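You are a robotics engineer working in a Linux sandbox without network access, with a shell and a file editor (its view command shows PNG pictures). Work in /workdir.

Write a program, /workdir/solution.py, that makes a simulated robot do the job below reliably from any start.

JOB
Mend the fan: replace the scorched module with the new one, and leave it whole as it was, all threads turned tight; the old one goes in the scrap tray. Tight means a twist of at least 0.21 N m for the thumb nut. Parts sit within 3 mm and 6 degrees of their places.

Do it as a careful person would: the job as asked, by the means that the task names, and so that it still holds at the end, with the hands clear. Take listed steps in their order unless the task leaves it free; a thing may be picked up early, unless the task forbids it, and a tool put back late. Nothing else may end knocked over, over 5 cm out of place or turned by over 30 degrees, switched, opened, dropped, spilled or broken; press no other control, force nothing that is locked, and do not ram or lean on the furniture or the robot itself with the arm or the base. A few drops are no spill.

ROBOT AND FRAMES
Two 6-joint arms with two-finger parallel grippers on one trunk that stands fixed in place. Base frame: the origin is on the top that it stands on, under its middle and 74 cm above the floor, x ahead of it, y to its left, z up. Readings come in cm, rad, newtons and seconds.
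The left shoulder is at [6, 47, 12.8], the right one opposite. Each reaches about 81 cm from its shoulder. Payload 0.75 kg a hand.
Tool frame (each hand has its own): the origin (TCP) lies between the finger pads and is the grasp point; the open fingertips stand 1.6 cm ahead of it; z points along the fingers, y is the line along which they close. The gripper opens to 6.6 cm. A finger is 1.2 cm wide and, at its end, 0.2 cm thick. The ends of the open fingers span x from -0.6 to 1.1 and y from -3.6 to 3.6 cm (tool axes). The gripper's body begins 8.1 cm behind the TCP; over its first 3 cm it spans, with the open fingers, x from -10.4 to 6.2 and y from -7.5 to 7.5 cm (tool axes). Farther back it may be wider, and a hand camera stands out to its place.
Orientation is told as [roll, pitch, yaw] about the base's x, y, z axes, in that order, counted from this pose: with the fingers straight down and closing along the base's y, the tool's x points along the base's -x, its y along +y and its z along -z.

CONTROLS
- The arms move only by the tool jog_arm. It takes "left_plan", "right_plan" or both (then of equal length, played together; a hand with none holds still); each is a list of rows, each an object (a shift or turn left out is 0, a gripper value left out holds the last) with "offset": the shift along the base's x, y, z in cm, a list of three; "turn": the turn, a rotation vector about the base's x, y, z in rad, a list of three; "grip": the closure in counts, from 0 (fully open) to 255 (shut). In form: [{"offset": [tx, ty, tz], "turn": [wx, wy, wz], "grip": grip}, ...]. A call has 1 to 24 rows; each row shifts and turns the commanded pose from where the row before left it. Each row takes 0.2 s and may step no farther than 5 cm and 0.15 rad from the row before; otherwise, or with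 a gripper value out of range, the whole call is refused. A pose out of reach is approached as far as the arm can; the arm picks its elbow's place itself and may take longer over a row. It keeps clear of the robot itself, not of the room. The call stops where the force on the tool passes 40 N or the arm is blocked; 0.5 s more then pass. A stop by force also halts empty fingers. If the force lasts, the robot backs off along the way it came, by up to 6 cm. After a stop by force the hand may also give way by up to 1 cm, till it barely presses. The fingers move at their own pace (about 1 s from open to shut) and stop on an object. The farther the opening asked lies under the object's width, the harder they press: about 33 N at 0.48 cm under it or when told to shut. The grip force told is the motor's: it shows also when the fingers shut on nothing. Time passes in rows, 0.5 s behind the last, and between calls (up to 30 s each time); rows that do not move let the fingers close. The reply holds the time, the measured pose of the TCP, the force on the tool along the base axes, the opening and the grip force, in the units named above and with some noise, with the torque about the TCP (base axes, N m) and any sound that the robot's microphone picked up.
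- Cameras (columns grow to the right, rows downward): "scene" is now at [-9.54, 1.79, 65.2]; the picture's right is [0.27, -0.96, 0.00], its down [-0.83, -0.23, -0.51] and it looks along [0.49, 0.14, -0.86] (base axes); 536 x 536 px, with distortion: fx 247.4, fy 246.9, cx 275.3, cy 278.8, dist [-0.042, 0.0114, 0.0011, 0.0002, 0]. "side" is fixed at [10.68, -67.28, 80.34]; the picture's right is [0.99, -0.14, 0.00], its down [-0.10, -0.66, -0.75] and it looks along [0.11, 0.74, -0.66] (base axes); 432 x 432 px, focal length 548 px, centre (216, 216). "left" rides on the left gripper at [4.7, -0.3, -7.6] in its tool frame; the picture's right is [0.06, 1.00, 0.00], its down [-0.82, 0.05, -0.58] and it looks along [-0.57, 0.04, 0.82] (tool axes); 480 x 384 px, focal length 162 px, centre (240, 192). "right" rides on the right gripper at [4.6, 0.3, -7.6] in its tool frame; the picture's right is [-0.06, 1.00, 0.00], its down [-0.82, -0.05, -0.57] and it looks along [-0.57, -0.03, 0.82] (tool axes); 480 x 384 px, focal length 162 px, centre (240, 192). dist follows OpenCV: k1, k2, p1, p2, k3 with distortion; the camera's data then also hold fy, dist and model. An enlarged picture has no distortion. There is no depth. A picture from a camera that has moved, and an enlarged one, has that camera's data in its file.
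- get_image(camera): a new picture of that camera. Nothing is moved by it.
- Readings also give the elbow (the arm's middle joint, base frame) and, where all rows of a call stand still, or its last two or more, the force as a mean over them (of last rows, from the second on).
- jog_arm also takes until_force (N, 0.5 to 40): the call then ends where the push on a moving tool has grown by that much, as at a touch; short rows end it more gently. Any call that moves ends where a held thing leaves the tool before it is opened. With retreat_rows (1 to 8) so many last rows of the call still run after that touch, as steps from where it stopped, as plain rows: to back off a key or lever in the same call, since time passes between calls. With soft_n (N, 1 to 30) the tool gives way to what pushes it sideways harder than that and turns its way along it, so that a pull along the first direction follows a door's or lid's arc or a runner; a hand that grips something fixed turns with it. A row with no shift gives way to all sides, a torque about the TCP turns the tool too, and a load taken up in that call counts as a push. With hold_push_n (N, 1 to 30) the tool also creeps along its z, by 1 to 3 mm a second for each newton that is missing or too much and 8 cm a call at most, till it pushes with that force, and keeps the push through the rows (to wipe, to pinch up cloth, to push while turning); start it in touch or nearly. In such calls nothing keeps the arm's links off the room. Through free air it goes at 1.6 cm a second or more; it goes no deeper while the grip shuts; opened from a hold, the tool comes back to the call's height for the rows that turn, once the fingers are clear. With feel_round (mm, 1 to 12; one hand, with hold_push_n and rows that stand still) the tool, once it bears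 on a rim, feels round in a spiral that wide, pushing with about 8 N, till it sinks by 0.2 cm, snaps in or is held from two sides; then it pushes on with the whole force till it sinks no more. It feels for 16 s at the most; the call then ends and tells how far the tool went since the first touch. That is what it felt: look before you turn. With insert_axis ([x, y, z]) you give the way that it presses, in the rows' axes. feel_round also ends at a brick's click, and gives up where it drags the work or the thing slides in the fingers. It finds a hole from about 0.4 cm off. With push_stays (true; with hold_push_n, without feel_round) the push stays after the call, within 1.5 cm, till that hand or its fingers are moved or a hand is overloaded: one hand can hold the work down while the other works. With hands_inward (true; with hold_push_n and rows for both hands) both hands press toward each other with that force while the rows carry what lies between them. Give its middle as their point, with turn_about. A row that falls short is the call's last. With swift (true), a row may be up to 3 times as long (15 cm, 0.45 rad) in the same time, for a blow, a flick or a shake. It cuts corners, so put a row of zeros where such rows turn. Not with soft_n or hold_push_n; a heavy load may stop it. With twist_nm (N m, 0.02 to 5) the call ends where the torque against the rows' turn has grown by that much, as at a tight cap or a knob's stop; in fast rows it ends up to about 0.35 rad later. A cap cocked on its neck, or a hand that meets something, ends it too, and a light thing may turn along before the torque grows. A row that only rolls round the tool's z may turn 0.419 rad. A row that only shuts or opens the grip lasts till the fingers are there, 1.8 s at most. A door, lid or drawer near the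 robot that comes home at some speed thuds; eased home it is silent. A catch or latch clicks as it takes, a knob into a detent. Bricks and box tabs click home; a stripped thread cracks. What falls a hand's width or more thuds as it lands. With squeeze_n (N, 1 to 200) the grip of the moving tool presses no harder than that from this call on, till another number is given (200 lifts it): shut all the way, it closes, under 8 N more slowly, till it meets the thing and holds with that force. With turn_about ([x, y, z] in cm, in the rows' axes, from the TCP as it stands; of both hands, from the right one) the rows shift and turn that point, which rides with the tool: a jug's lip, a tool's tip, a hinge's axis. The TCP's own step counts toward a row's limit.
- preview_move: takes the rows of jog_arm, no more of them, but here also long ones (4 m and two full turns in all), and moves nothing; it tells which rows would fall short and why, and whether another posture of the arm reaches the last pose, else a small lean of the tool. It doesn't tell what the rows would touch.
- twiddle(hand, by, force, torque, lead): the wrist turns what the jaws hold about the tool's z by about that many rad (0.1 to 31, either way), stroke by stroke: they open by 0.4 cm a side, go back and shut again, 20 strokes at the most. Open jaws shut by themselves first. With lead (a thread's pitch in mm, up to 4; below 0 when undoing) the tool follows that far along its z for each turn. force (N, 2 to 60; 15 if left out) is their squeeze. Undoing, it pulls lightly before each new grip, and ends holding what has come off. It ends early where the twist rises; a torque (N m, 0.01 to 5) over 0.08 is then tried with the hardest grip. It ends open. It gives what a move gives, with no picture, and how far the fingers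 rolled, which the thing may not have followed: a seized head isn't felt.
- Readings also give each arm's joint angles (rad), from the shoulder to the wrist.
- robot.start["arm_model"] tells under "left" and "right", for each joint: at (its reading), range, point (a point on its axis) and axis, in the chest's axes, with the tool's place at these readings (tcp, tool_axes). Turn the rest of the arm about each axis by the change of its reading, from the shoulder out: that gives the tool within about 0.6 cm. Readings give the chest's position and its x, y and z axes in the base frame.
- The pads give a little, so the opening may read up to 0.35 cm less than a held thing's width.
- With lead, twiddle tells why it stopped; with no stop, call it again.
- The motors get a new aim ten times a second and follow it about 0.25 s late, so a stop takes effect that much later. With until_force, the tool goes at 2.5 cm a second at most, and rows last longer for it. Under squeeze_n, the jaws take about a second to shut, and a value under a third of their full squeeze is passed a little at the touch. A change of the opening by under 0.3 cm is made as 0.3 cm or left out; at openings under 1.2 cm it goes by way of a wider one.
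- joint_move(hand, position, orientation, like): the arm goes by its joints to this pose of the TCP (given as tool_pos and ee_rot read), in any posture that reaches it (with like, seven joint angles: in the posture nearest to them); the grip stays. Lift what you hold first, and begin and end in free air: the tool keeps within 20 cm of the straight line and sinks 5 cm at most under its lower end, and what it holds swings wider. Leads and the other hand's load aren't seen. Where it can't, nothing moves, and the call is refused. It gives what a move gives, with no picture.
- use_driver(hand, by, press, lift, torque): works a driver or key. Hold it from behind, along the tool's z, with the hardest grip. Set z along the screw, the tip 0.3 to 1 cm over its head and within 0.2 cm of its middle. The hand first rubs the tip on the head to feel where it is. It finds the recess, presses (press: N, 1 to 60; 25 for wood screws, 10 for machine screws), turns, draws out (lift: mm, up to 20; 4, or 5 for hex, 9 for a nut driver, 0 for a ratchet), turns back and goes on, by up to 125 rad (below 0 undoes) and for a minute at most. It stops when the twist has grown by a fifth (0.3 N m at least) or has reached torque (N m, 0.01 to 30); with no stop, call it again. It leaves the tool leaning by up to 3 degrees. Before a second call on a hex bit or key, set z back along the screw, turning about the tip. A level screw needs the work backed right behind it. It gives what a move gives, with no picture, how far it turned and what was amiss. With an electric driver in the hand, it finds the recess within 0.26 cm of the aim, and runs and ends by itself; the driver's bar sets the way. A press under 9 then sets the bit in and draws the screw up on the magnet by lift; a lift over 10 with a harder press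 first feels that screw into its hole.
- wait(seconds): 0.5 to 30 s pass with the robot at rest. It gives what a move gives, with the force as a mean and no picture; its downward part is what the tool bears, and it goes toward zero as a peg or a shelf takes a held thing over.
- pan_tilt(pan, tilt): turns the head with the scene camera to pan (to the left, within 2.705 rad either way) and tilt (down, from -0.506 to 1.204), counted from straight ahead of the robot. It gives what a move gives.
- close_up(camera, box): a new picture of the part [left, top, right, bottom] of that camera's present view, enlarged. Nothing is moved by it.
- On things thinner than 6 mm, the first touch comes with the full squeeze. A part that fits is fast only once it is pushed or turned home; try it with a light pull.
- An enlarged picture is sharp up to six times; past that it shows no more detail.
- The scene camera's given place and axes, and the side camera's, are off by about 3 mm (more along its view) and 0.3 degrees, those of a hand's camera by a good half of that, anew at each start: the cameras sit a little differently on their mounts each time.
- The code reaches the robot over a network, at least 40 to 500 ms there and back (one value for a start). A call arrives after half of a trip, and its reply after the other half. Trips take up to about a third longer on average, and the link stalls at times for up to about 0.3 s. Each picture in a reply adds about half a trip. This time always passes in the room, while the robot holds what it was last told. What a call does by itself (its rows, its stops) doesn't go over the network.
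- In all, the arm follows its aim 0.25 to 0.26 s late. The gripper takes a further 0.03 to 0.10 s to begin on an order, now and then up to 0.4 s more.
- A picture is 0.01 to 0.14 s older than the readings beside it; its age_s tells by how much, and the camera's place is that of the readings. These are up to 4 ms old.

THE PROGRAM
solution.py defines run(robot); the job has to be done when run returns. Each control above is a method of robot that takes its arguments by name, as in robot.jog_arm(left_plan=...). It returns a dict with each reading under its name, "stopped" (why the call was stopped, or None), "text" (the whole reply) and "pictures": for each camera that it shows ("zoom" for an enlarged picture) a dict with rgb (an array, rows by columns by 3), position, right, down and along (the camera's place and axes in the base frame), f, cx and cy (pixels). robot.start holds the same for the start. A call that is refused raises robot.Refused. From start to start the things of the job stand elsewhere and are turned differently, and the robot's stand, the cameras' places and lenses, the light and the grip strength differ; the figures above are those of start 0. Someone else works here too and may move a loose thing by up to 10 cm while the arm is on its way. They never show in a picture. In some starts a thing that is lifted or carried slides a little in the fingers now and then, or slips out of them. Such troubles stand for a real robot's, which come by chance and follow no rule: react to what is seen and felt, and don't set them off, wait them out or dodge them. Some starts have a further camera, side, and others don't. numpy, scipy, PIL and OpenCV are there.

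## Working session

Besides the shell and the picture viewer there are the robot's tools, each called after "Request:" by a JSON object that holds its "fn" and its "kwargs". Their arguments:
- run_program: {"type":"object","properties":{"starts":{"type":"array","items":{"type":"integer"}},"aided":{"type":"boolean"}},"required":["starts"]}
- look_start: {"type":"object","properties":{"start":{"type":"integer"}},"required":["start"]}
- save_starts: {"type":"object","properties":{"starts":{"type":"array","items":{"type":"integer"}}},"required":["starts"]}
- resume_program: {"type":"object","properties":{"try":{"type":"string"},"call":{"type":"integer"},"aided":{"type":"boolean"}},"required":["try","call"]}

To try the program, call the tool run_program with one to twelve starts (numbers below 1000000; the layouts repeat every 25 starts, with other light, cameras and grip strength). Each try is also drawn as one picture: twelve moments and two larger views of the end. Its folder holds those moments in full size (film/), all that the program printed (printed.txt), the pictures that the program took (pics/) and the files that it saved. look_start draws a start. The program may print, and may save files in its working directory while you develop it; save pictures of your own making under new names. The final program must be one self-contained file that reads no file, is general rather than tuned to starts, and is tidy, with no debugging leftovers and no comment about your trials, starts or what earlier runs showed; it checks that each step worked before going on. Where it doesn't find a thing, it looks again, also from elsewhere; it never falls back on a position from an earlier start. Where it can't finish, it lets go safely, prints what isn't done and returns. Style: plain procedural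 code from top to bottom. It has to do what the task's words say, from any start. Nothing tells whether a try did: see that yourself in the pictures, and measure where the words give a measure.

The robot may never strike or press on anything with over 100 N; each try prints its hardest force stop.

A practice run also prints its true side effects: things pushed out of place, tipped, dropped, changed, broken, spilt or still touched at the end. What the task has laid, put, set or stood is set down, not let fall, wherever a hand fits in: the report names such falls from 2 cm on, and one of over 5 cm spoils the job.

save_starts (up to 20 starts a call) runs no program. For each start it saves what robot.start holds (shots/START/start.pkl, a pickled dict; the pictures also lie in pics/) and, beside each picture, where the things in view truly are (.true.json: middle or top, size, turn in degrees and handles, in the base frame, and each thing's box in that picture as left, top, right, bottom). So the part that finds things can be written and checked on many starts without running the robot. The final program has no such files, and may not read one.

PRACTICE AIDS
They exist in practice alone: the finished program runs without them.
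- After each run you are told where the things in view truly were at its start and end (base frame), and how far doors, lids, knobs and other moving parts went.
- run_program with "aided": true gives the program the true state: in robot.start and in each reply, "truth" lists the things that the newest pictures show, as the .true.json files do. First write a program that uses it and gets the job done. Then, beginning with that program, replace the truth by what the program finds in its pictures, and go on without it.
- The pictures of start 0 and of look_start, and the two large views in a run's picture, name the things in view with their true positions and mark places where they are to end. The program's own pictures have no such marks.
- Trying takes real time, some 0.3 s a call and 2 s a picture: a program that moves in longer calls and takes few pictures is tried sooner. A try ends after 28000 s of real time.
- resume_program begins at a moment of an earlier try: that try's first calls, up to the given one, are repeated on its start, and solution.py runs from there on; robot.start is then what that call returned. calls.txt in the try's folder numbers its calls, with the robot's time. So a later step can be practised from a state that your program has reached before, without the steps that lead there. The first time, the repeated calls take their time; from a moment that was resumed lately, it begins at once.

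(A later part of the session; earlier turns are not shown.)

Request:
{"fn": "run_program", "kwargs": {"starts": [124,125,126,127,128,129,130,131,132,133,134,135]}}

```text
start 124: the simulator could not run this start; take another

start 125: the program ran to its end; ended at 852 s after 758 calls; force stops 0; side effects: none; picture: runs/059_start125/film.png
truly, at the start (base frame, cm): stove fan foot middle [30.6, 17.6, 6.1], turned -104.0 degrees; new module middle [13.4, 6.2, 1.7], turned -118.0 degrees; stove fan head middle [28.9, 18.0, 9.0], turned -104.0 degrees; thumb nut middle [30.6, 17.6, 12.0], turned -104.0 degrees; scorched module middle [30.6, 17.6, 6.5], turned -104.0 degrees; scrap top [13.3, 28.8, 0.4], turned -146.0 degrees; left curio cabinet left door middle [50.7, -62.7, 26.0], turned to 0.0 degrees (shut 0.0, open 100.0); green swivel arm middle [49.1, 42.1, 1.2], turned -45.0 degrees; tower knob middle [48.7, 61.0, 1.2], turned -135.0 degrees; blue swivel arm middle [55.5, 48.4, 1.2], turned -45.0 degrees; stove fan leaflet middle [36.7, -8.6, 13.3], turned -134.0 degrees; scrap tray middle [13.3, 28.8, 1.1], turned -146.0 degrees; dog biscuit middle [53.7, 65.1, 0.8], turned -135.0 degrees
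truly, at the end (base frame, cm): stove fan foot middle [30.2, 18.3, 6.1], turned -106.0 degrees; new module middle [30.2, 18.3, 6.5], turned -105.0 degrees; stove fan head middle [28.5, 18.8, 9.0], turned -105.0 degrees; thumb nut middle [30.2, 18.3, 12.0], turned 69.0 degrees; scorched module middle [13.2, 28.6, 0.7], turned -56.0 degrees; scrap top [12.8, 28.3, 0.4], turned -146.0 degrees; left curio cabinet left door middle [50.7, -62.7, 26.0], turned to 0.0 degrees (shut 0.0, open 100.0); green swivel arm middle [49.1, 42.1, 1.2], turned -45.0 degrees; scrap tray middle [12.8, 28.3, 1.1], turned -146.0 degrees; blue swivel arm middle [55.5, 48.4, 1.2], turned -45.0 degrees; stove fan leaflet middle [36.7, -8.6, 13.3], turned -134.0 degrees; tower knob middle [48.7, 61.0, 1.2], turned -135.0 degrees
truly, parts that move: left curio cabinet left door turns from 0 (shut) to 100 (open) degrees: 0 at the start, 0 to 0 on the way, 0 at the end
Trouble: stopped in row 1 (left hand): the held thing left the tool; the commanded pose is now the measured one
The thumb nut is tightened with 0.33 N m

start 126: the program ran to its end; ended at 1123 s after 740 calls; force stops 0; side effects: none; picture: runs/059_start126/film.png
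truly, at the start (base frame, cm): stove fan foot middle [16.2, 19.7, 6.1], turned -87.0 degrees; new module middle [7.0, 5.5, 1.7], turned -121.0 degrees; stove fan head middle [14.5, 19.6, 9.0], turned -87.0 degrees; thumb nut middle [16.2, 19.7, 12.0], turned -87.0 degrees; scorched module middle [16.2, 19.7, 6.5], turned -87.0 degrees; scrap top [26.2, 32.9, 0.4], turned -125.0 degrees; left curio cabinet left door middle [50.7, -62.7, 26.0], turned to 0.0 degrees (shut 0.0, open 100.0); scrap tray middle [26.2, 32.9, 1.1], turned -125.0 degrees; green swivel arm middle [49.1, 42.1, 1.2], turned -45.0 degrees; tower knob middle [48.7, 61.0, 1.2], turned -135.0 degrees; blue swivel arm middle [55.5, 48.4, 1.2], turned -45.0 degrees
truly, at the end (base frame, cm): stove fan foot middle [16.6, 20.6, 6.1], turned -89.0 degrees; new module middle [16.6, 20.5, 6.5], turned 91.0 degrees; stove fan head middle [14.9, 20.5, 9.0], turned -89.0 degrees; thumb nut middle [16.6, 20.6, 12.0], turned 35.0 degrees; scorched module middle [26.2, 32.8, 0.7], turned -36.0 degrees; scrap top [26.2, 32.9, 0.4], turned -125.0 degrees; left curio cabinet left door middle [50.7, -62.7, 26.0], turned to 0.0 degrees (shut 0.0, open 100.0); scrap tray middle [26.2, 32.9, 1.1], turned -125.0 degrees; green swivel arm middle [49.1, 42.1, 1.2], turned -45.0 degrees; blue swivel arm middle [55.5, 48.4, 1.2], turned -45.0 degrees; tower knob middle [48.7, 61.0, 1.2], turned -135.0 degrees
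truly, parts that move: left curio cabinet left door turns from 0 (shut) to 100 (open) degrees: 0 at the start, 0 to 0 on the way, 0 at the end
The thumb nut is tightened with 0.30 N m

start 127: the program ran to its end; ended at 1032 s after 881 calls; force stops 0; side effects: none; picture: runs/059_start127/film.png
truly, at the start (base frame, cm): stove fan foot middle [22.1, 18.0, 6.1], turned 157.0 degrees; new module middle [10.0, 7.8, 1.7], turned -150.0 degrees; stove fan head middle [22.8, 19.6, 9.0], turned 157.0 degrees; thumb nut middle [22.1, 18.0, 12.0], turned 157.0 degrees; scorched module middle [22.1, 18.0, 6.5], turned 157.0 degrees; scrap top [28.2, 35.2, 0.4], turned -108.0 degrees; scrap tray middle [28.2, 35.2, 1.1], turned -108.0 degrees; left curio cabinet left door middle [50.7, -62.7, 26.0], turned to 0.0 degrees (shut 0.0, open 100.0); green swivel arm middle [49.1, 42.1, 1.2], turned -45.0 degrees; blue swivel arm middle [55.5, 48.4, 1.2], turned -45.0 degrees; tower knob middle [48.7, 61.0, 1.2], turned -135.0 degrees; model car middle [55.5, -52.7, 9.0], turned 120.0 degrees; dog biscuit middle [53.7, 65.1, 0.8], turned -135.0 degrees
truly, at the end (base frame, cm): stove fan foot middle [21.4, 19.2, 6.1], turned 150.0 degrees; new module middle [21.4, 19.2, 6.5], turned -120.0 degrees; stove fan head middle [22.3, 20.7, 9.0], turned 150.0 degrees; thumb nut middle [21.4, 19.2, 12.0], turned -45.0 degrees; scorched module middle [28.6, 34.8, 0.7], turned 163.0 degrees; scrap top [28.4, 35.1, 0.4], turned -107.0 degrees; left curio cabinet left door middle [50.7, -62.7, 26.0], turned to 0.0 degrees (shut 0.0, open 100.0); scrap tray middle [28.4, 35.1, 1.1], turned -107.0 degrees; green swivel arm middle [49.1, 42.1, 1.2],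 turned -45.0 degrees; model car middle [55.5, -52.7, 9.0], turned 120.0 degrees; blue swivel arm middle [55.5, 48.4, 1.2], turned -45.0 degrees; tower knob middle [48.7, 61.0, 1.2], turned -135.0 degrees
truly, parts that move: left curio cabinet left door turns from 0 (shut) to 100 (open) degrees: 0 at the start, 0 to 0 on the way, 0 at the end
Trouble: stopped in row 1 (left hand): the held thing left the tool; the commanded pose is now the measured one
Trouble: stopped in row 1 (left hand): the held thing left the tool; the commanded pose is now the measured one
The thumb nut is tightened with 0.33 N m

start 128: the program ran to its end; ended at 934 s after 755 calls; force stops 0; side effects: none; picture: runs/059_start128/film.png
truly, at the start (base frame, cm): stove fan foot middle [10.1, 20.5, 6.1], turned -145.0 degrees; new module middle [5.9, 7.3, 1.7], turned -119.0 degrees; stove fan head middle [9.1, 21.9, 9.0], turned -145.0 degrees; thumb nut middle [10.1, 20.5, 12.0], turned -145.0 degrees; scorched module middle [10.1, 20.5, 6.5], turned -145.0 degrees; scrap top [23.2, 34.3, 0.4], turned -117.0 degrees; left curio cabinet left door middle [50.7, -62.7, 26.0], turned to 0.0 degrees (shut 0.0, open 100.0); scrap tray middle [23.2, 34.3, 1.1], turned -117.0 degrees; green swivel arm middle [49.1, 42.1, 1.2], turned -45.0 degrees
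truly, at the end (base frame, cm): stove fan foot middle [9.8, 21.1, 6.1], turned -148.0 degrees; new module middle [9.8, 21.1, 6.5], turned 31.0 degrees; stove fan head middle [8.9, 22.6, 9.0], turned -149.0 degrees; thumb nut middle [9.8, 21.1, 12.0], turned 18.0 degrees; scorched module middle [23.1, 34.2, 0.7], turned -27.0 degrees; scrap top [23.2, 34.3, 0.4], turned -117.0 degrees; left curio cabinet left door middle [50.7, -62.7, 26.0], turned to 0.0 degrees (shut 0.0, open 100.0); scrap tray middle [23.2, 34.3, 1.1], turned -117.0 degrees; green swivel arm middle [49.1, 42.1, 1.2], turned -45.0 degrees; blue swivel arm middle [55.5, 48.4, 1.2], turned -45.0 degrees; tower knob middle [48.7, 61.0, 1.2], turned -135.0 degrees
truly, parts that move: left curio cabinet left door turns from 0 (shut) to 100 (open) degrees: 0 at the start, 0 to 0 on the way, 0 at the end
The thumb nut is tightened with 0.33 N m

start 129: the program ran to its end; ended at 1281 s after 976 calls; force stops 0; side effects: none; picture: runs/059_start129/film.png
truly, at the start (base frame, cm): stove fan foot middle [32.8, 0.0, 6.1], turned -140.0 degrees; new module middle [32.2, -13.6, 1.7], turned -92.0 degrees; stove fan head middle [31.7, 1.3, 9.0], turned -140.0 degrees; thumb nut middle [32.8, 0.0, 12.0], turned -140.0 degrees; scorched module middle [32.8, 0.0, 6.5], turned -140.0 degrees; scrap top [28.5, 23.5, 0.4], turned -83.0 degrees; module rest middle [32.2, -13.6, 0.7], turned -92.0 degrees; scrap tray middle [28.5, 23.5, 1.1], turned -83.0 degrees; stove fan leaflet middle [60.5, 13.9, 13.3], turned -92.0 degrees; green swivel arm middle [35.0, 44.5, 1.2], turned 0.0 degrees
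truly, at the end (base frame, cm): stove fan foot middle [30.8, -3.4, 6.1], turned -142.0 degrees; new module middle [30.8, -3.3, 6.5], turned 38.0 degrees; stove fan head middle [29.7, -1.9, 9.0], turned -142.0 degrees; thumb nut middle [30.8, -3.4, 12.0], turned -21.0 degrees; scorched module middle [28.2, 23.8, 0.7], turned -173.0 degrees; scrap top [28.4, 23.8, 0.4], turned -83.0 degrees; green swivel arm middle [35.0, 44.5, 1.2], turned 0.0 degrees; blue swivel arm middle [35.0, 53.5, 1.2], turned 0.0 degrees; scrap tray middle [28.4, 23.8, 1.1], turned -83.0 degrees; tower knob middle [21.3, 57.6, 1.2], turned -90.0 degrees; dog biscuit middle [21.9, 64.0, 0.8], turned -90.0 degrees; module rest middle [32.5, -13.4, 0.7], turned -91.0 degrees
The thumb nut is tightened with 0.31 N m

start 130: the program ran to its end; ended at 1066 s after 766 calls; force stops 0; side effects: none; picture: runs/059_start130/film.png
truly, at the start (base frame, cm): stove fan foot middle [18.0, 7.6, 6.1], turned -136.0 degrees; new module middle [5.6, 8.8, 1.7], turned -150.0 degrees; stove fan head middle [16.8, 8.9, 9.0], turned -136.0 degrees; thumb nut middle [18.0, 7.6, 12.0], turned -136.0 degrees; scorched module middle [18.0, 7.6, 6.5], turned -136.0 degrees; scrap top [11.7, 27.8, 0.4], turned -163.0 degrees; tower knob middle [41.6, 54.0, 1.2], turned -135.0 degrees; green swivel arm middle [42.1, 35.0, 1.2], turned -45.0 degrees; blue swivel arm middle [48.4, 41.4, 1.2], turned -45.0 degrees; dog biscuit middle [46.6, 58.1, 0.8], turned -135.0 degrees; left curio cabinet left door middle [43.6, -69.8, 26.0], turned to 0.0 degrees (shut 0.0, open 100.0); scrap tray middle [11.7, 27.8, 1.1], turned -163.0 degrees; treat tower board middle [64.0, 56.2, 6.4], turned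 -135.0 degrees
truly, at the end (base frame, cm): stove fan foot middle [18.4, 7.6, 6.1], turned -144.0 degrees; new module middle [18.4, 7.6, 6.5], turned 36.0 degrees; stove fan head middle [17.4, 9.0, 9.0], turned -144.0 degrees; thumb nut middle [18.4, 7.6, 12.0], turned 9.0 degrees; scorched module middle [11.8, 27.9, 0.7], turned -73.0 degrees; scrap top [11.7, 27.8, 0.4], turned -163.0 degrees; left curio cabinet left door middle [43.6, -69.8, 26.0], turned to 0.0 degrees (shut 0.0, open 100.0); green swivel arm middle [42.1, 35.0, 1.2], turned -45.0 degrees; tower knob middle [41.6, 54.0, 1.2], turned -135.0 degrees; blue swivel arm middle [48.4, 41.4, 1.2], turned -45.0 degrees; scrap tray middle [11.7, 27.8, 1.1], turned -163.0 degrees; dog biscuit middle [46.6, 58.1, 0.8], turned -135.0 degrees
truly, parts that move: left curio cabinet left door turns from 0 (shut) to 100 (open) degrees: 0 at the start, 0 to 0 on the way, 0 at the end
The thumb nut is tightened with 0.31 N m

start 131: the program ran to its end; ended at 894 s after 745 calls; force stops 0; side effects: none; picture: runs/059_start131/film.png
truly, at the start (base frame, cm): stove fan foot middle [28.4, 11.3, 6.1], turned -118.0 degrees; new module middle [14.3, 11.0, 1.7], turned -147.0 degrees; stove fan head middle [26.9, 12.1, 9.0], turned -118.0 degrees; thumb nut middle [28.4, 11.3, 12.0], turned -118.0 degrees; scorched module middle [28.4, 11.3, 6.5], turned -118.0 degrees; scrap top [29.9, 35.4, 0.4], turned -106.0 degrees; left curio cabinet left door middle [50.7, -62.7, 26.0], turned to 0.0 degrees (shut 0.0, open 100.0); scrap tray middle [29.9, 35.4, 1.1], turned -106.0 degrees; green swivel arm middle [49.1, 42.1, 1.2], turned -45.0 degrees; tower knob middle [48.7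, 61.0, 1.2], turned -135.0 degrees; blue swivel arm middle [55.5, 48.4, 1.2], turned -45.0 degrees
truly, at the end (base frame, cm): stove fan foot middle [27.7, 11.8, 6.1], turned -120.0 degrees; new module middle [27.8, 11.8, 6.5], turned 150.0 degrees; stove fan head middle [26.2, 12.6, 9.0], turned -120.0 degrees; thumb nut middle [27.7, 11.8, 12.0], turned 47.0 degrees; scorched module middle [30.1, 35.3, 0.7], turned -16.0 degrees; scrap top [30.0, 35.5, 0.4], turned -106.0 degrees; left curio cabinet left door middle [50.7, -62.7, 26.0], turned to 0.0 degrees (shut 0.0, open 100.0); scrap tray middle [30.0, 35.5, 1.1], turned -106.0 degrees; green swivel arm middle [49.1, 42.1, 1.2], turned -45.0 degrees; blue swivel arm middle [55.5, 48.4, 1.2], turned -45.0 degrees; tower knob middle [48.7, 61.0, 1.2], turned -135.0 degrees; module rest middle [14.3, 11.0, 0.7], turned -147.0 degrees
truly, parts that move: left curio cabinet left door turns from 0 (shut) to 100 (open) degrees: 0 at the start, 0 to 0 on the way, 0 at the end
The thumb nut is tightened with 0.31 N m

start 132: the program ran to its end; ended at 1039 s after 749 calls; force stops 0; side effects: none; picture: runs/059_start132/film.png
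truly, at the start (base frame, cm): stove fan foot middle [22.8, 7.6, 6.1], turned -165.0 degrees; new module middle [9.3, 12.3, 1.7], turned -145.0 degrees; stove fan head middle [22.4, 9.3, 9.0], turned -165.0 degrees; thumb nut middle [22.8, 7.6, 12.0], turned -165.0 degrees; scrap top [26.3, 35.7, 0.4], turned -137.0 degrees; scrap tray middle [26.3, 35.7, 1.1], turned -137.0 degrees; green swivel arm middle [49.1, 42.1, 1.2], turned -45.0 degrees; left curio cabinet left door middle [50.7, -62.7, 26.0], turned to 0.0 degrees (shut 0.0, open 100.0); blue swivel arm middle [55.5, 48.4, 1.2], turned -45.0 degrees; tower knob middle [48.7, 61.0, 1.2], turned -135.0 degrees; dog biscuit middle [53.7, 65.1, 0.8], turned -135.0 degrees; stove fan leaflet middle [38.4, -4.9, 13.3], turned -134.0 degrees
truly, at the end (base frame, cm): stove fan foot middle [22.2, 8.1, 6.1], turned -169.0 degrees; new module middle [22.2, 8.0, 6.5], turned -80.0 degrees; stove fan head middle [21.9, 9.8, 9.0], turned -170.0 degrees; thumb nut middle [22.2, 8.1, 12.0], turned -42.0 degrees; scorched module middle [26.9, 35.9, 0.7], turned 132.0 degrees; scrap top [26.8, 36.1, 0.4], turned -138.0 degrees; scrap tray middle [26.8, 36.1, 1.1], turned -138.0 degrees; left curio cabinet left door middle [50.7, -62.7, 26.0], turned to 0.0 degrees (shut 0.0, open 100.0); green swivel arm middle [49.1, 42.1, 1.2], turned -45.0 degrees; blue swivel arm middle [55.5, 48.4, 1.2], turned -45.0 degrees; tower knob middle [48.7, 61.0, 1.2], turned -135.0 degrees; stove fan leaflet middle [38.4, -4.9, 13.3], turned -134.0 degrees
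truly, parts that move: left curio cabinet left door turns from 0 (shut) to 100 (open) degrees: 0 at the start, 0 to 0 on the way, 0 at the end
The thumb nut is tightened with 0.31 N m

start 133: the program ran to its end; ended at 944 s after 781 calls; force stops 0; side effects: none; picture: runs/059_start133/film.png
truly, at the start (base frame, cm): stove fan foot middle [22.6, 15.4, 6.1], turned -132.0 degrees; new module middle [5.6, 10.9, 1.7], turned -144.0 degrees; stove fan head middle [21.3, 16.6, 9.0], turned -132.0 degrees; thumb nut middle [22.6, 15.4, 12.0], turned -132.0 degrees; scrap top [36.4, 27.6, 0.4], turned -174.0 degrees; left curio cabinet left door middle [50.7, -62.7, 26.0], turned to 0.0 degrees (shut 0.0, open 100.0); scrap tray middle [36.4, 27.6, 1.1], turned -174.0 degrees; stove fan leaflet middle [24.1, -9.0, 13.3], turned -136.0 degrees; green swivel arm middle [49.1, 42.1, 1.2], turned -45.0 degrees
truly, at the end (base frame, cm): stove fan foot middle [22.1, 15.3, 6.1], turned -133.0 degrees; new module middle [22.2, 15.3, 6.5], turned 137.0 degrees; stove fan head middle [20.9, 16.4, 9.0], turned -133.0 degrees; thumb nut middle [22.1, 15.3, 12.0], turned 32.0 degrees; scorched module middle [36.4, 27.5, 0.7], turned -85.0 degrees; scrap top [36.3, 27.6, 0.4], turned -174.0 degrees; left curio cabinet left door middle [50.7, -62.7, 26.0], turned to 0.0 degrees (shut 0.0, open 100.0); scrap tray middle [36.3, 27.6, 1.1], turned -174.0 degrees; green swivel arm middle [49.1, 42.1, 1.2], turned -45.0 degrees; blue swivel arm middle [55.5, 48.4, 1.2], turned -45.0 degrees; stove fan leaflet middle [24.1, -9.0, 13.3], turned -136.0 degrees; tower knob middle [48.7, 61.0, 1.2], turned -135.0 degrees
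truly, parts that move: left curio cabinet left door turns from 0 (shut) to 100 (open) degrees: 0 at the start, 0 to 0 on the way, 0 at the end
The thumb nut is tightened with 0.32 N m

start 134: the program ran to its end; ended at 979 s after 792 calls; force stops 0; side effects: none; picture: runs/059_start134/film.png
truly, at the start (base frame, cm): stove fan foot middle [25.6, 9.6, 6.1], turned -148.0 degrees; new module middle [7.6, 11.1, 1.7], turned -158.0 degrees; stove fan head middle [24.7, 11.1, 9.0], turned -148.0 degrees; thumb nut middle [25.6, 9.6, 12.0], turned -148.0 degrees; scrap top [20.3, 28.9, 0.4], turned -118.0 degrees; green swivel arm middle [49.1, 42.1, 1.2], turned -45.0 degrees; left curio cabinet left door middle [50.7, -62.7, 26.0], turned to 0.0 degrees (shut 0.0, open 100.0); scrap tray middle [20.3, 28.9, 1.1], turned -118.0 degrees; blue swivel arm middle [55.5, 48.4, 1.2], turned -45.0 degrees; tower knob middle [48.7, 61.0, 1.2], turned -135.0 degrees; dog biscuit middle [53.7, 65.1, 0.8], turned -135.0 degrees; stove fan leaflet middle [36.3, -7.8, 13.3], turned -133.0 degrees
truly, at the end (base frame, cm): stove fan foot middle [24.9, 9.8, 6.1], turned -150.0 degrees; new module middle [24.9, 9.9, 6.5], turned 121.0 degrees; stove fan head middle [24.0, 11.4, 9.0], turned -149.0 degrees; thumb nut middle [24.9, 9.8, 12.0], turned -9.0 degrees; scorched module middle [20.6, 28.7, 0.7], turned -28.0 degrees; scrap top [20.4, 28.9, 0.4], turned -118.0 degrees; left curio cabinet left door middle [50.7, -62.7, 26.0], turned to 0.0 degrees (shut 0.0, open 100.0); scrap tray middle [20.4, 28.9, 1.1], turned -118.0 degrees; green swivel arm middle [49.1, 42.1, 1.2], turned -45.0 degrees; blue swivel arm middle [55.5, 48.4,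 1.2], turned -45.0 degrees; tower knob middle [48.7, 61.0, 1.2], turned -135.0 degrees; stove fan leaflet middle [36.3, -7.8, 13.3], turned -133.0 degrees
truly, parts that move: left curio cabinet left door turns from 0 (shut) to 100 (open) degrees: 0 at the start, 0 to 0 on the way, 0 at the end
The thumb nut is tightened with 0.31 N m

start 135: the program ran to its end; ended at 885 s after 732 calls; force stops 0; side effects: none; picture: runs/059_start135/film.png
truly, at the start (base frame, cm): stove fan foot middle [23.8, 13.4, 6.1], turned -144.0 degrees; new module middle [1.1, 11.6, 1.7], turned -144.0 degrees; stove fan head middle [22.8, 14.8, 9.0], turned -144.0 degrees; thumb nut middle [23.8, 13.4, 12.0], turned -144.0 degrees; scrap top [10.9, 23.4, 0.4], turned 71.0 degrees; model car middle [55.5, -52.7, 32.7], turned 155.0 degrees; left curio cabinet left door middle [50.7, -62.7, 26.0], turned to 0.0 degrees (shut 0.0, open 100.0); scrap tray middle [10.9, 23.4, 1.1], turned 71.0 degrees; green swivel arm middle [49.1, 42.1, 1.2], turned -45.0 degrees; blue swivel arm middle [55.5, 48.4, 1.2], turned -45.0 degrees; stove fan leaflet middle [38.3, -0.2, 13.3], turned -128.0 degrees; tower knob middle [48.7, 61.0, 1.2], turned -135.0 degrees
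truly, at the end (base frame, cm): stove fan foot middle [24.1, 13.3, 6.1], turned -149.0 degrees; new module middle [24.1, 13.2, 6.5], turned 121.0 degrees; stove fan head middle [23.2, 14.7, 9.0], turned -150.0 degrees; thumb nut middle [24.1, 13.3, 12.0], turned 2.0 degrees; scorched module middle [10.9, 23.3, 0.7], turned -19.0 degrees; scrap top [10.9, 23.4, 0.4], turned 71.0 degrees; model car middle [55.5, -52.7, 32.7], turned 155.0 degrees; left curio cabinet left door middle [50.7, -62.7, 26.0], turned to 0.0 degrees (shut 0.0, open 100.0); green swivel arm middle [49.1, 42.1, 1.2], turned -45.0 degrees; scrap tray middle [10.9, 23.4, 1.1], turned 71.0 degrees; blue swivel arm middle [55.5, 48.4, 1.2], turned -45.0 degrees; tower knob middle [48.7, 61.0, 1.2], turned -135.0 degrees
truly, parts that move: left curio cabinet left door turns from 0 (shut) to 100 (open) degrees: 0 at the start, 0 to 0 on the way, 0 at the end
The thumb nut is tightened with 0.32 N m
```

```bash
cd /workdir && ls -la runs/059_start124 runs/054_start1249 2>&1 | head -20; md5sum solution.py; ls -d runs/* | sed -E 's/.*start//' | awk '$1%25==24' | sort -n | uniq -c
```

```text
ls: cannot access 'runs/059_start124': No such file or directory
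ls: cannot access 'runs/054_start1249': No such file or directory
6b9de27bc2dc3297efd135885f7ba215  solution.py
      1 49
      1 1024
      1 1049
      1 1074
      1 1099
      2 1224
      1 1424
```

Request:
{"fn": "look_start", "kwargs": {"start": 124}}

```text
start 124: the simulator could not run this start; take another
```

Request:
{"fn": "run_program", "kwargs": {"starts": [149,174,141]}}

```text
start 149: the program ran to its end; ended at 1295 s after 828 calls; force stops 0; side effects: none; picture: runs/061_start149/film.png
truly, at the start (base frame, cm): stove fan foot middle [22.2, 2.1, 6.1], turned -163.0 degrees; new module middle [10.0, 7.0, 1.7], turned -138.0 degrees; stove fan head middle [21.7, 3.8, 9.0], turned -163.0 degrees; thumb nut middle [22.2, 2.1, 12.0], turned -163.0 degrees; scorched module middle [22.2, 2.1, 6.5], turned -163.0 degrees; scrap top [27.7, 25.9, 0.4], turned -151.0 degrees; stove fan leaflet middle [38.3, -7.2, 13.3], turned -135.0 degrees; scrap tray middle [27.7, 25.9, 1.1], turned -151.0 degrees; module rest middle [10.0, 7.0, 0.7], turned -138.0 degrees; green swivel arm middle [49.1, 42.1, 1.2], turned -45.0 degrees; blue swivel arm middle [55.5, 48.4, 1.2], turned -45.0 degrees
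truly, at the end (base frame, cm): stove fan foot middle [22.0, 3.3, 6.1], turned -166.0 degrees; new module middle [22.1, 3.2, 6.5], turned 104.0 degrees; stove fan head middle [21.6, 4.9, 9.0], turned -165.0 degrees; thumb nut middle [22.0, 3.3, 12.0], turned -47.0 degrees; scorched module middle [27.9, 26.0, 0.7], turned -61.0 degrees; scrap top [27.7, 25.9, 0.4], turned -151.0 degrees; left curio cabinet left door middle [50.7, -62.7, 26.0], turned to 0.0 degrees (shut 0.0, open 100.0); scrap tray middle [27.7, 25.9, 1.1], turned -151.0 degrees; green swivel arm middle [49.1, 42.1, 1.2], turned -45.0 degrees; blue swivel arm middle [55.5, 48.4, 1.2], turned -45.0 degrees; tower knob middle [48.7, 61.0, 1.2], turned -135.0 degrees; stove fan leaflet middle [38.3, -7.2, 13.3], turned -135.0 degrees
truly, parts that move: left curio cabinet left door turns from 0 (shut) to 100 (open) degrees: 0 at the start, 0 to 0 on the way, 0 at the end
The thumb nut is tightened with 0.32 N m

start 174: the program ran to its end; ended at 1196 s after 793 calls; force stops 0; side effects: none; picture: runs/061_start174/film.png
truly, at the start (base frame, cm): stove fan foot middle [22.2, 2.1, 6.1], turned -163.0 degrees; new module middle [10.0, 7.0, 1.7], turned -138.0 degrees; stove fan head middle [21.7, 3.8, 9.0], turned -163.0 degrees; thumb nut middle [22.2, 2.1, 12.0], turned -163.0 degrees; scorched module middle [22.2, 2.1, 6.5], turned -163.0 degrees; scrap top [27.7, 25.9, 0.4], turned -151.0 degrees; stove fan leaflet middle [38.3, -7.2, 13.3], turned -135.0 degrees; scrap tray middle [27.7, 25.9, 1.1], turned -151.0 degrees; green swivel arm middle [49.1, 42.1, 1.2], turned -45.0 degrees; module rest middle [10.0, 7.0, 0.7], turned -138.0 degrees; blue swivel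 arm middle [55.5, 48.4, 1.2], turned -45.0 degrees
truly, at the end (base frame, cm): stove fan foot middle [21.7, 3.3, 6.1], turned -179.0 degrees; new module middle [21.7, 3.4, 6.5], turned -89.0 degrees; stove fan head middle [21.7, 5.1, 9.0], turned -179.0 degrees; thumb nut middle [21.7, 3.3, 12.0], turned -42.0 degrees; scorched module middle [27.9, 26.0, 0.7], turned 119.0 degrees; scrap top [27.6, 25.9, 0.4], turned -151.0 degrees; left curio cabinet left door middle [50.7, -62.7, 26.0], turned to 0.0 degrees (shut 0.0, open 100.0); scrap tray middle [27.6, 25.9, 1.1], turned -151.0 degrees; green swivel arm middle [49.1, 42.1, 1.2], turned -45.0 degrees; blue swivel arm middle [55.5, 48.4, 1.2], turned -45.0 degrees; tower knob middle [48.7, 61.0, 1.2], turned -135.0 degrees; stove fan leaflet middle [38.3, -7.2, 13.3], turned -135.0 degrees
truly, parts that move: left curio cabinet left door turns from 0 (shut) to 100 (open) degrees: 0 at the start, 0 to 0 on the way, 0 at the end
The thumb nut is tightened with 0.31 N m

start 141: the program ran to its end; ended at 1045 s after 789 calls; force stops 0; side effects: none; picture: runs/061_start141/film.png
truly, at the start (base frame, cm): stove fan foot middle [11.0, 24.0, 6.1], turned -165.0 degrees; new module middle [0.0, 13.7, 1.7], turned -135.0 degrees; stove fan head middle [10.5, 25.7, 9.0], turned -165.0 degrees; thumb nut middle [11.0, 24.0, 12.0], turned -165.0 degrees; scrap top [33.7, 25.9, 0.4], turned -161.0 degrees; left curio cabinet left door middle [50.7, -62.7, 26.0], turned to 0.0 degrees (shut 0.0, open 100.0); scrap tray middle [33.7, 25.9, 1.1], turned -161.0 degrees; green swivel arm middle [49.1, 42.1, 1.2], turned -45.0 degrees; stove fan leaflet middle [21.2, -6.9, 13.3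], turned -137.0 degrees
truly, at the end (base frame, cm): stove fan foot middle [11.2, 24.2, 6.1], turned -165.0 degrees; new module middle [11.2, 24.2, 6.5], turned -165.0 degrees; stove fan head middle [10.7, 25.9, 9.0], turned -165.0 degrees; thumb nut middle [11.2, 24.2, 12.0], turned -23.0 degrees; scorched module middle [33.5, 25.6, 0.7], turned -72.0 degrees; scrap top [33.6, 25.8, 0.4], turned -161.0 degrees; left curio cabinet left door middle [50.7, -62.7, 26.0], turned to 0.0 degrees (shut 0.0, open 100.0); scrap tray middle [33.6, 25.8, 1.1], turned -161.0 degrees; green swivel arm middle [49.1, 42.1, 1.2], turned -45.0 degrees; blue swivel arm middle [55.5, 48.4, 1.2], turned -45.0 degrees; tower knob middle [48.7, 61.0, 1.2], turned -135.0 degrees; stove fan leaflet middle [21.2, -6.9, 13.3], turned -137.0 degrees
truly, parts that move: left curio cabinet left door turns from 0 (shut) to 100 (open) degrees: 0 at the start, 0 to 0 on the way, 0 at the end
The thumb nut is tightened with 0.32 N m
```

View /workdir/runs/059_start127/film.png

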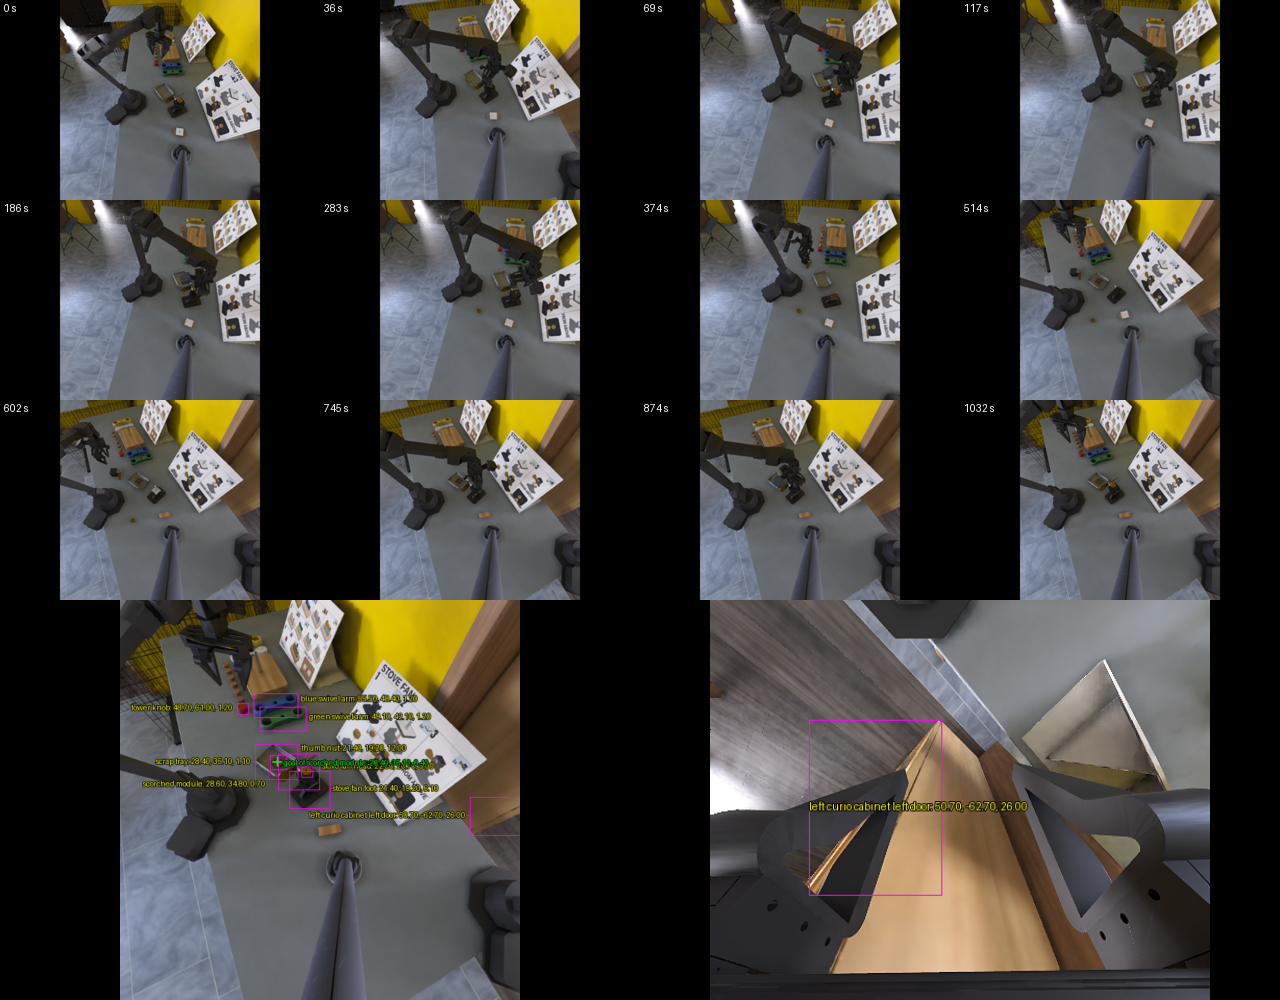

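```bash
cd /workdir && cmp solution.py old/v28/solution_clean.py && echo same; cat runs/059_*/printed.txt runs/061_*/printed.txt | cut -c1-80 | sort | uniq -c
```

```text
same
      1 The thumb nut is tightened with 0.30 N m
      6 The thumb nut is tightened with 0.31 N m
      4 The thumb nut is tightened with 0.32 N m
      3 The thumb nut is tightened with 0.33 N m
      3 Trouble: stopped in row 1 (left hand): the held thing left the tool; the command
```

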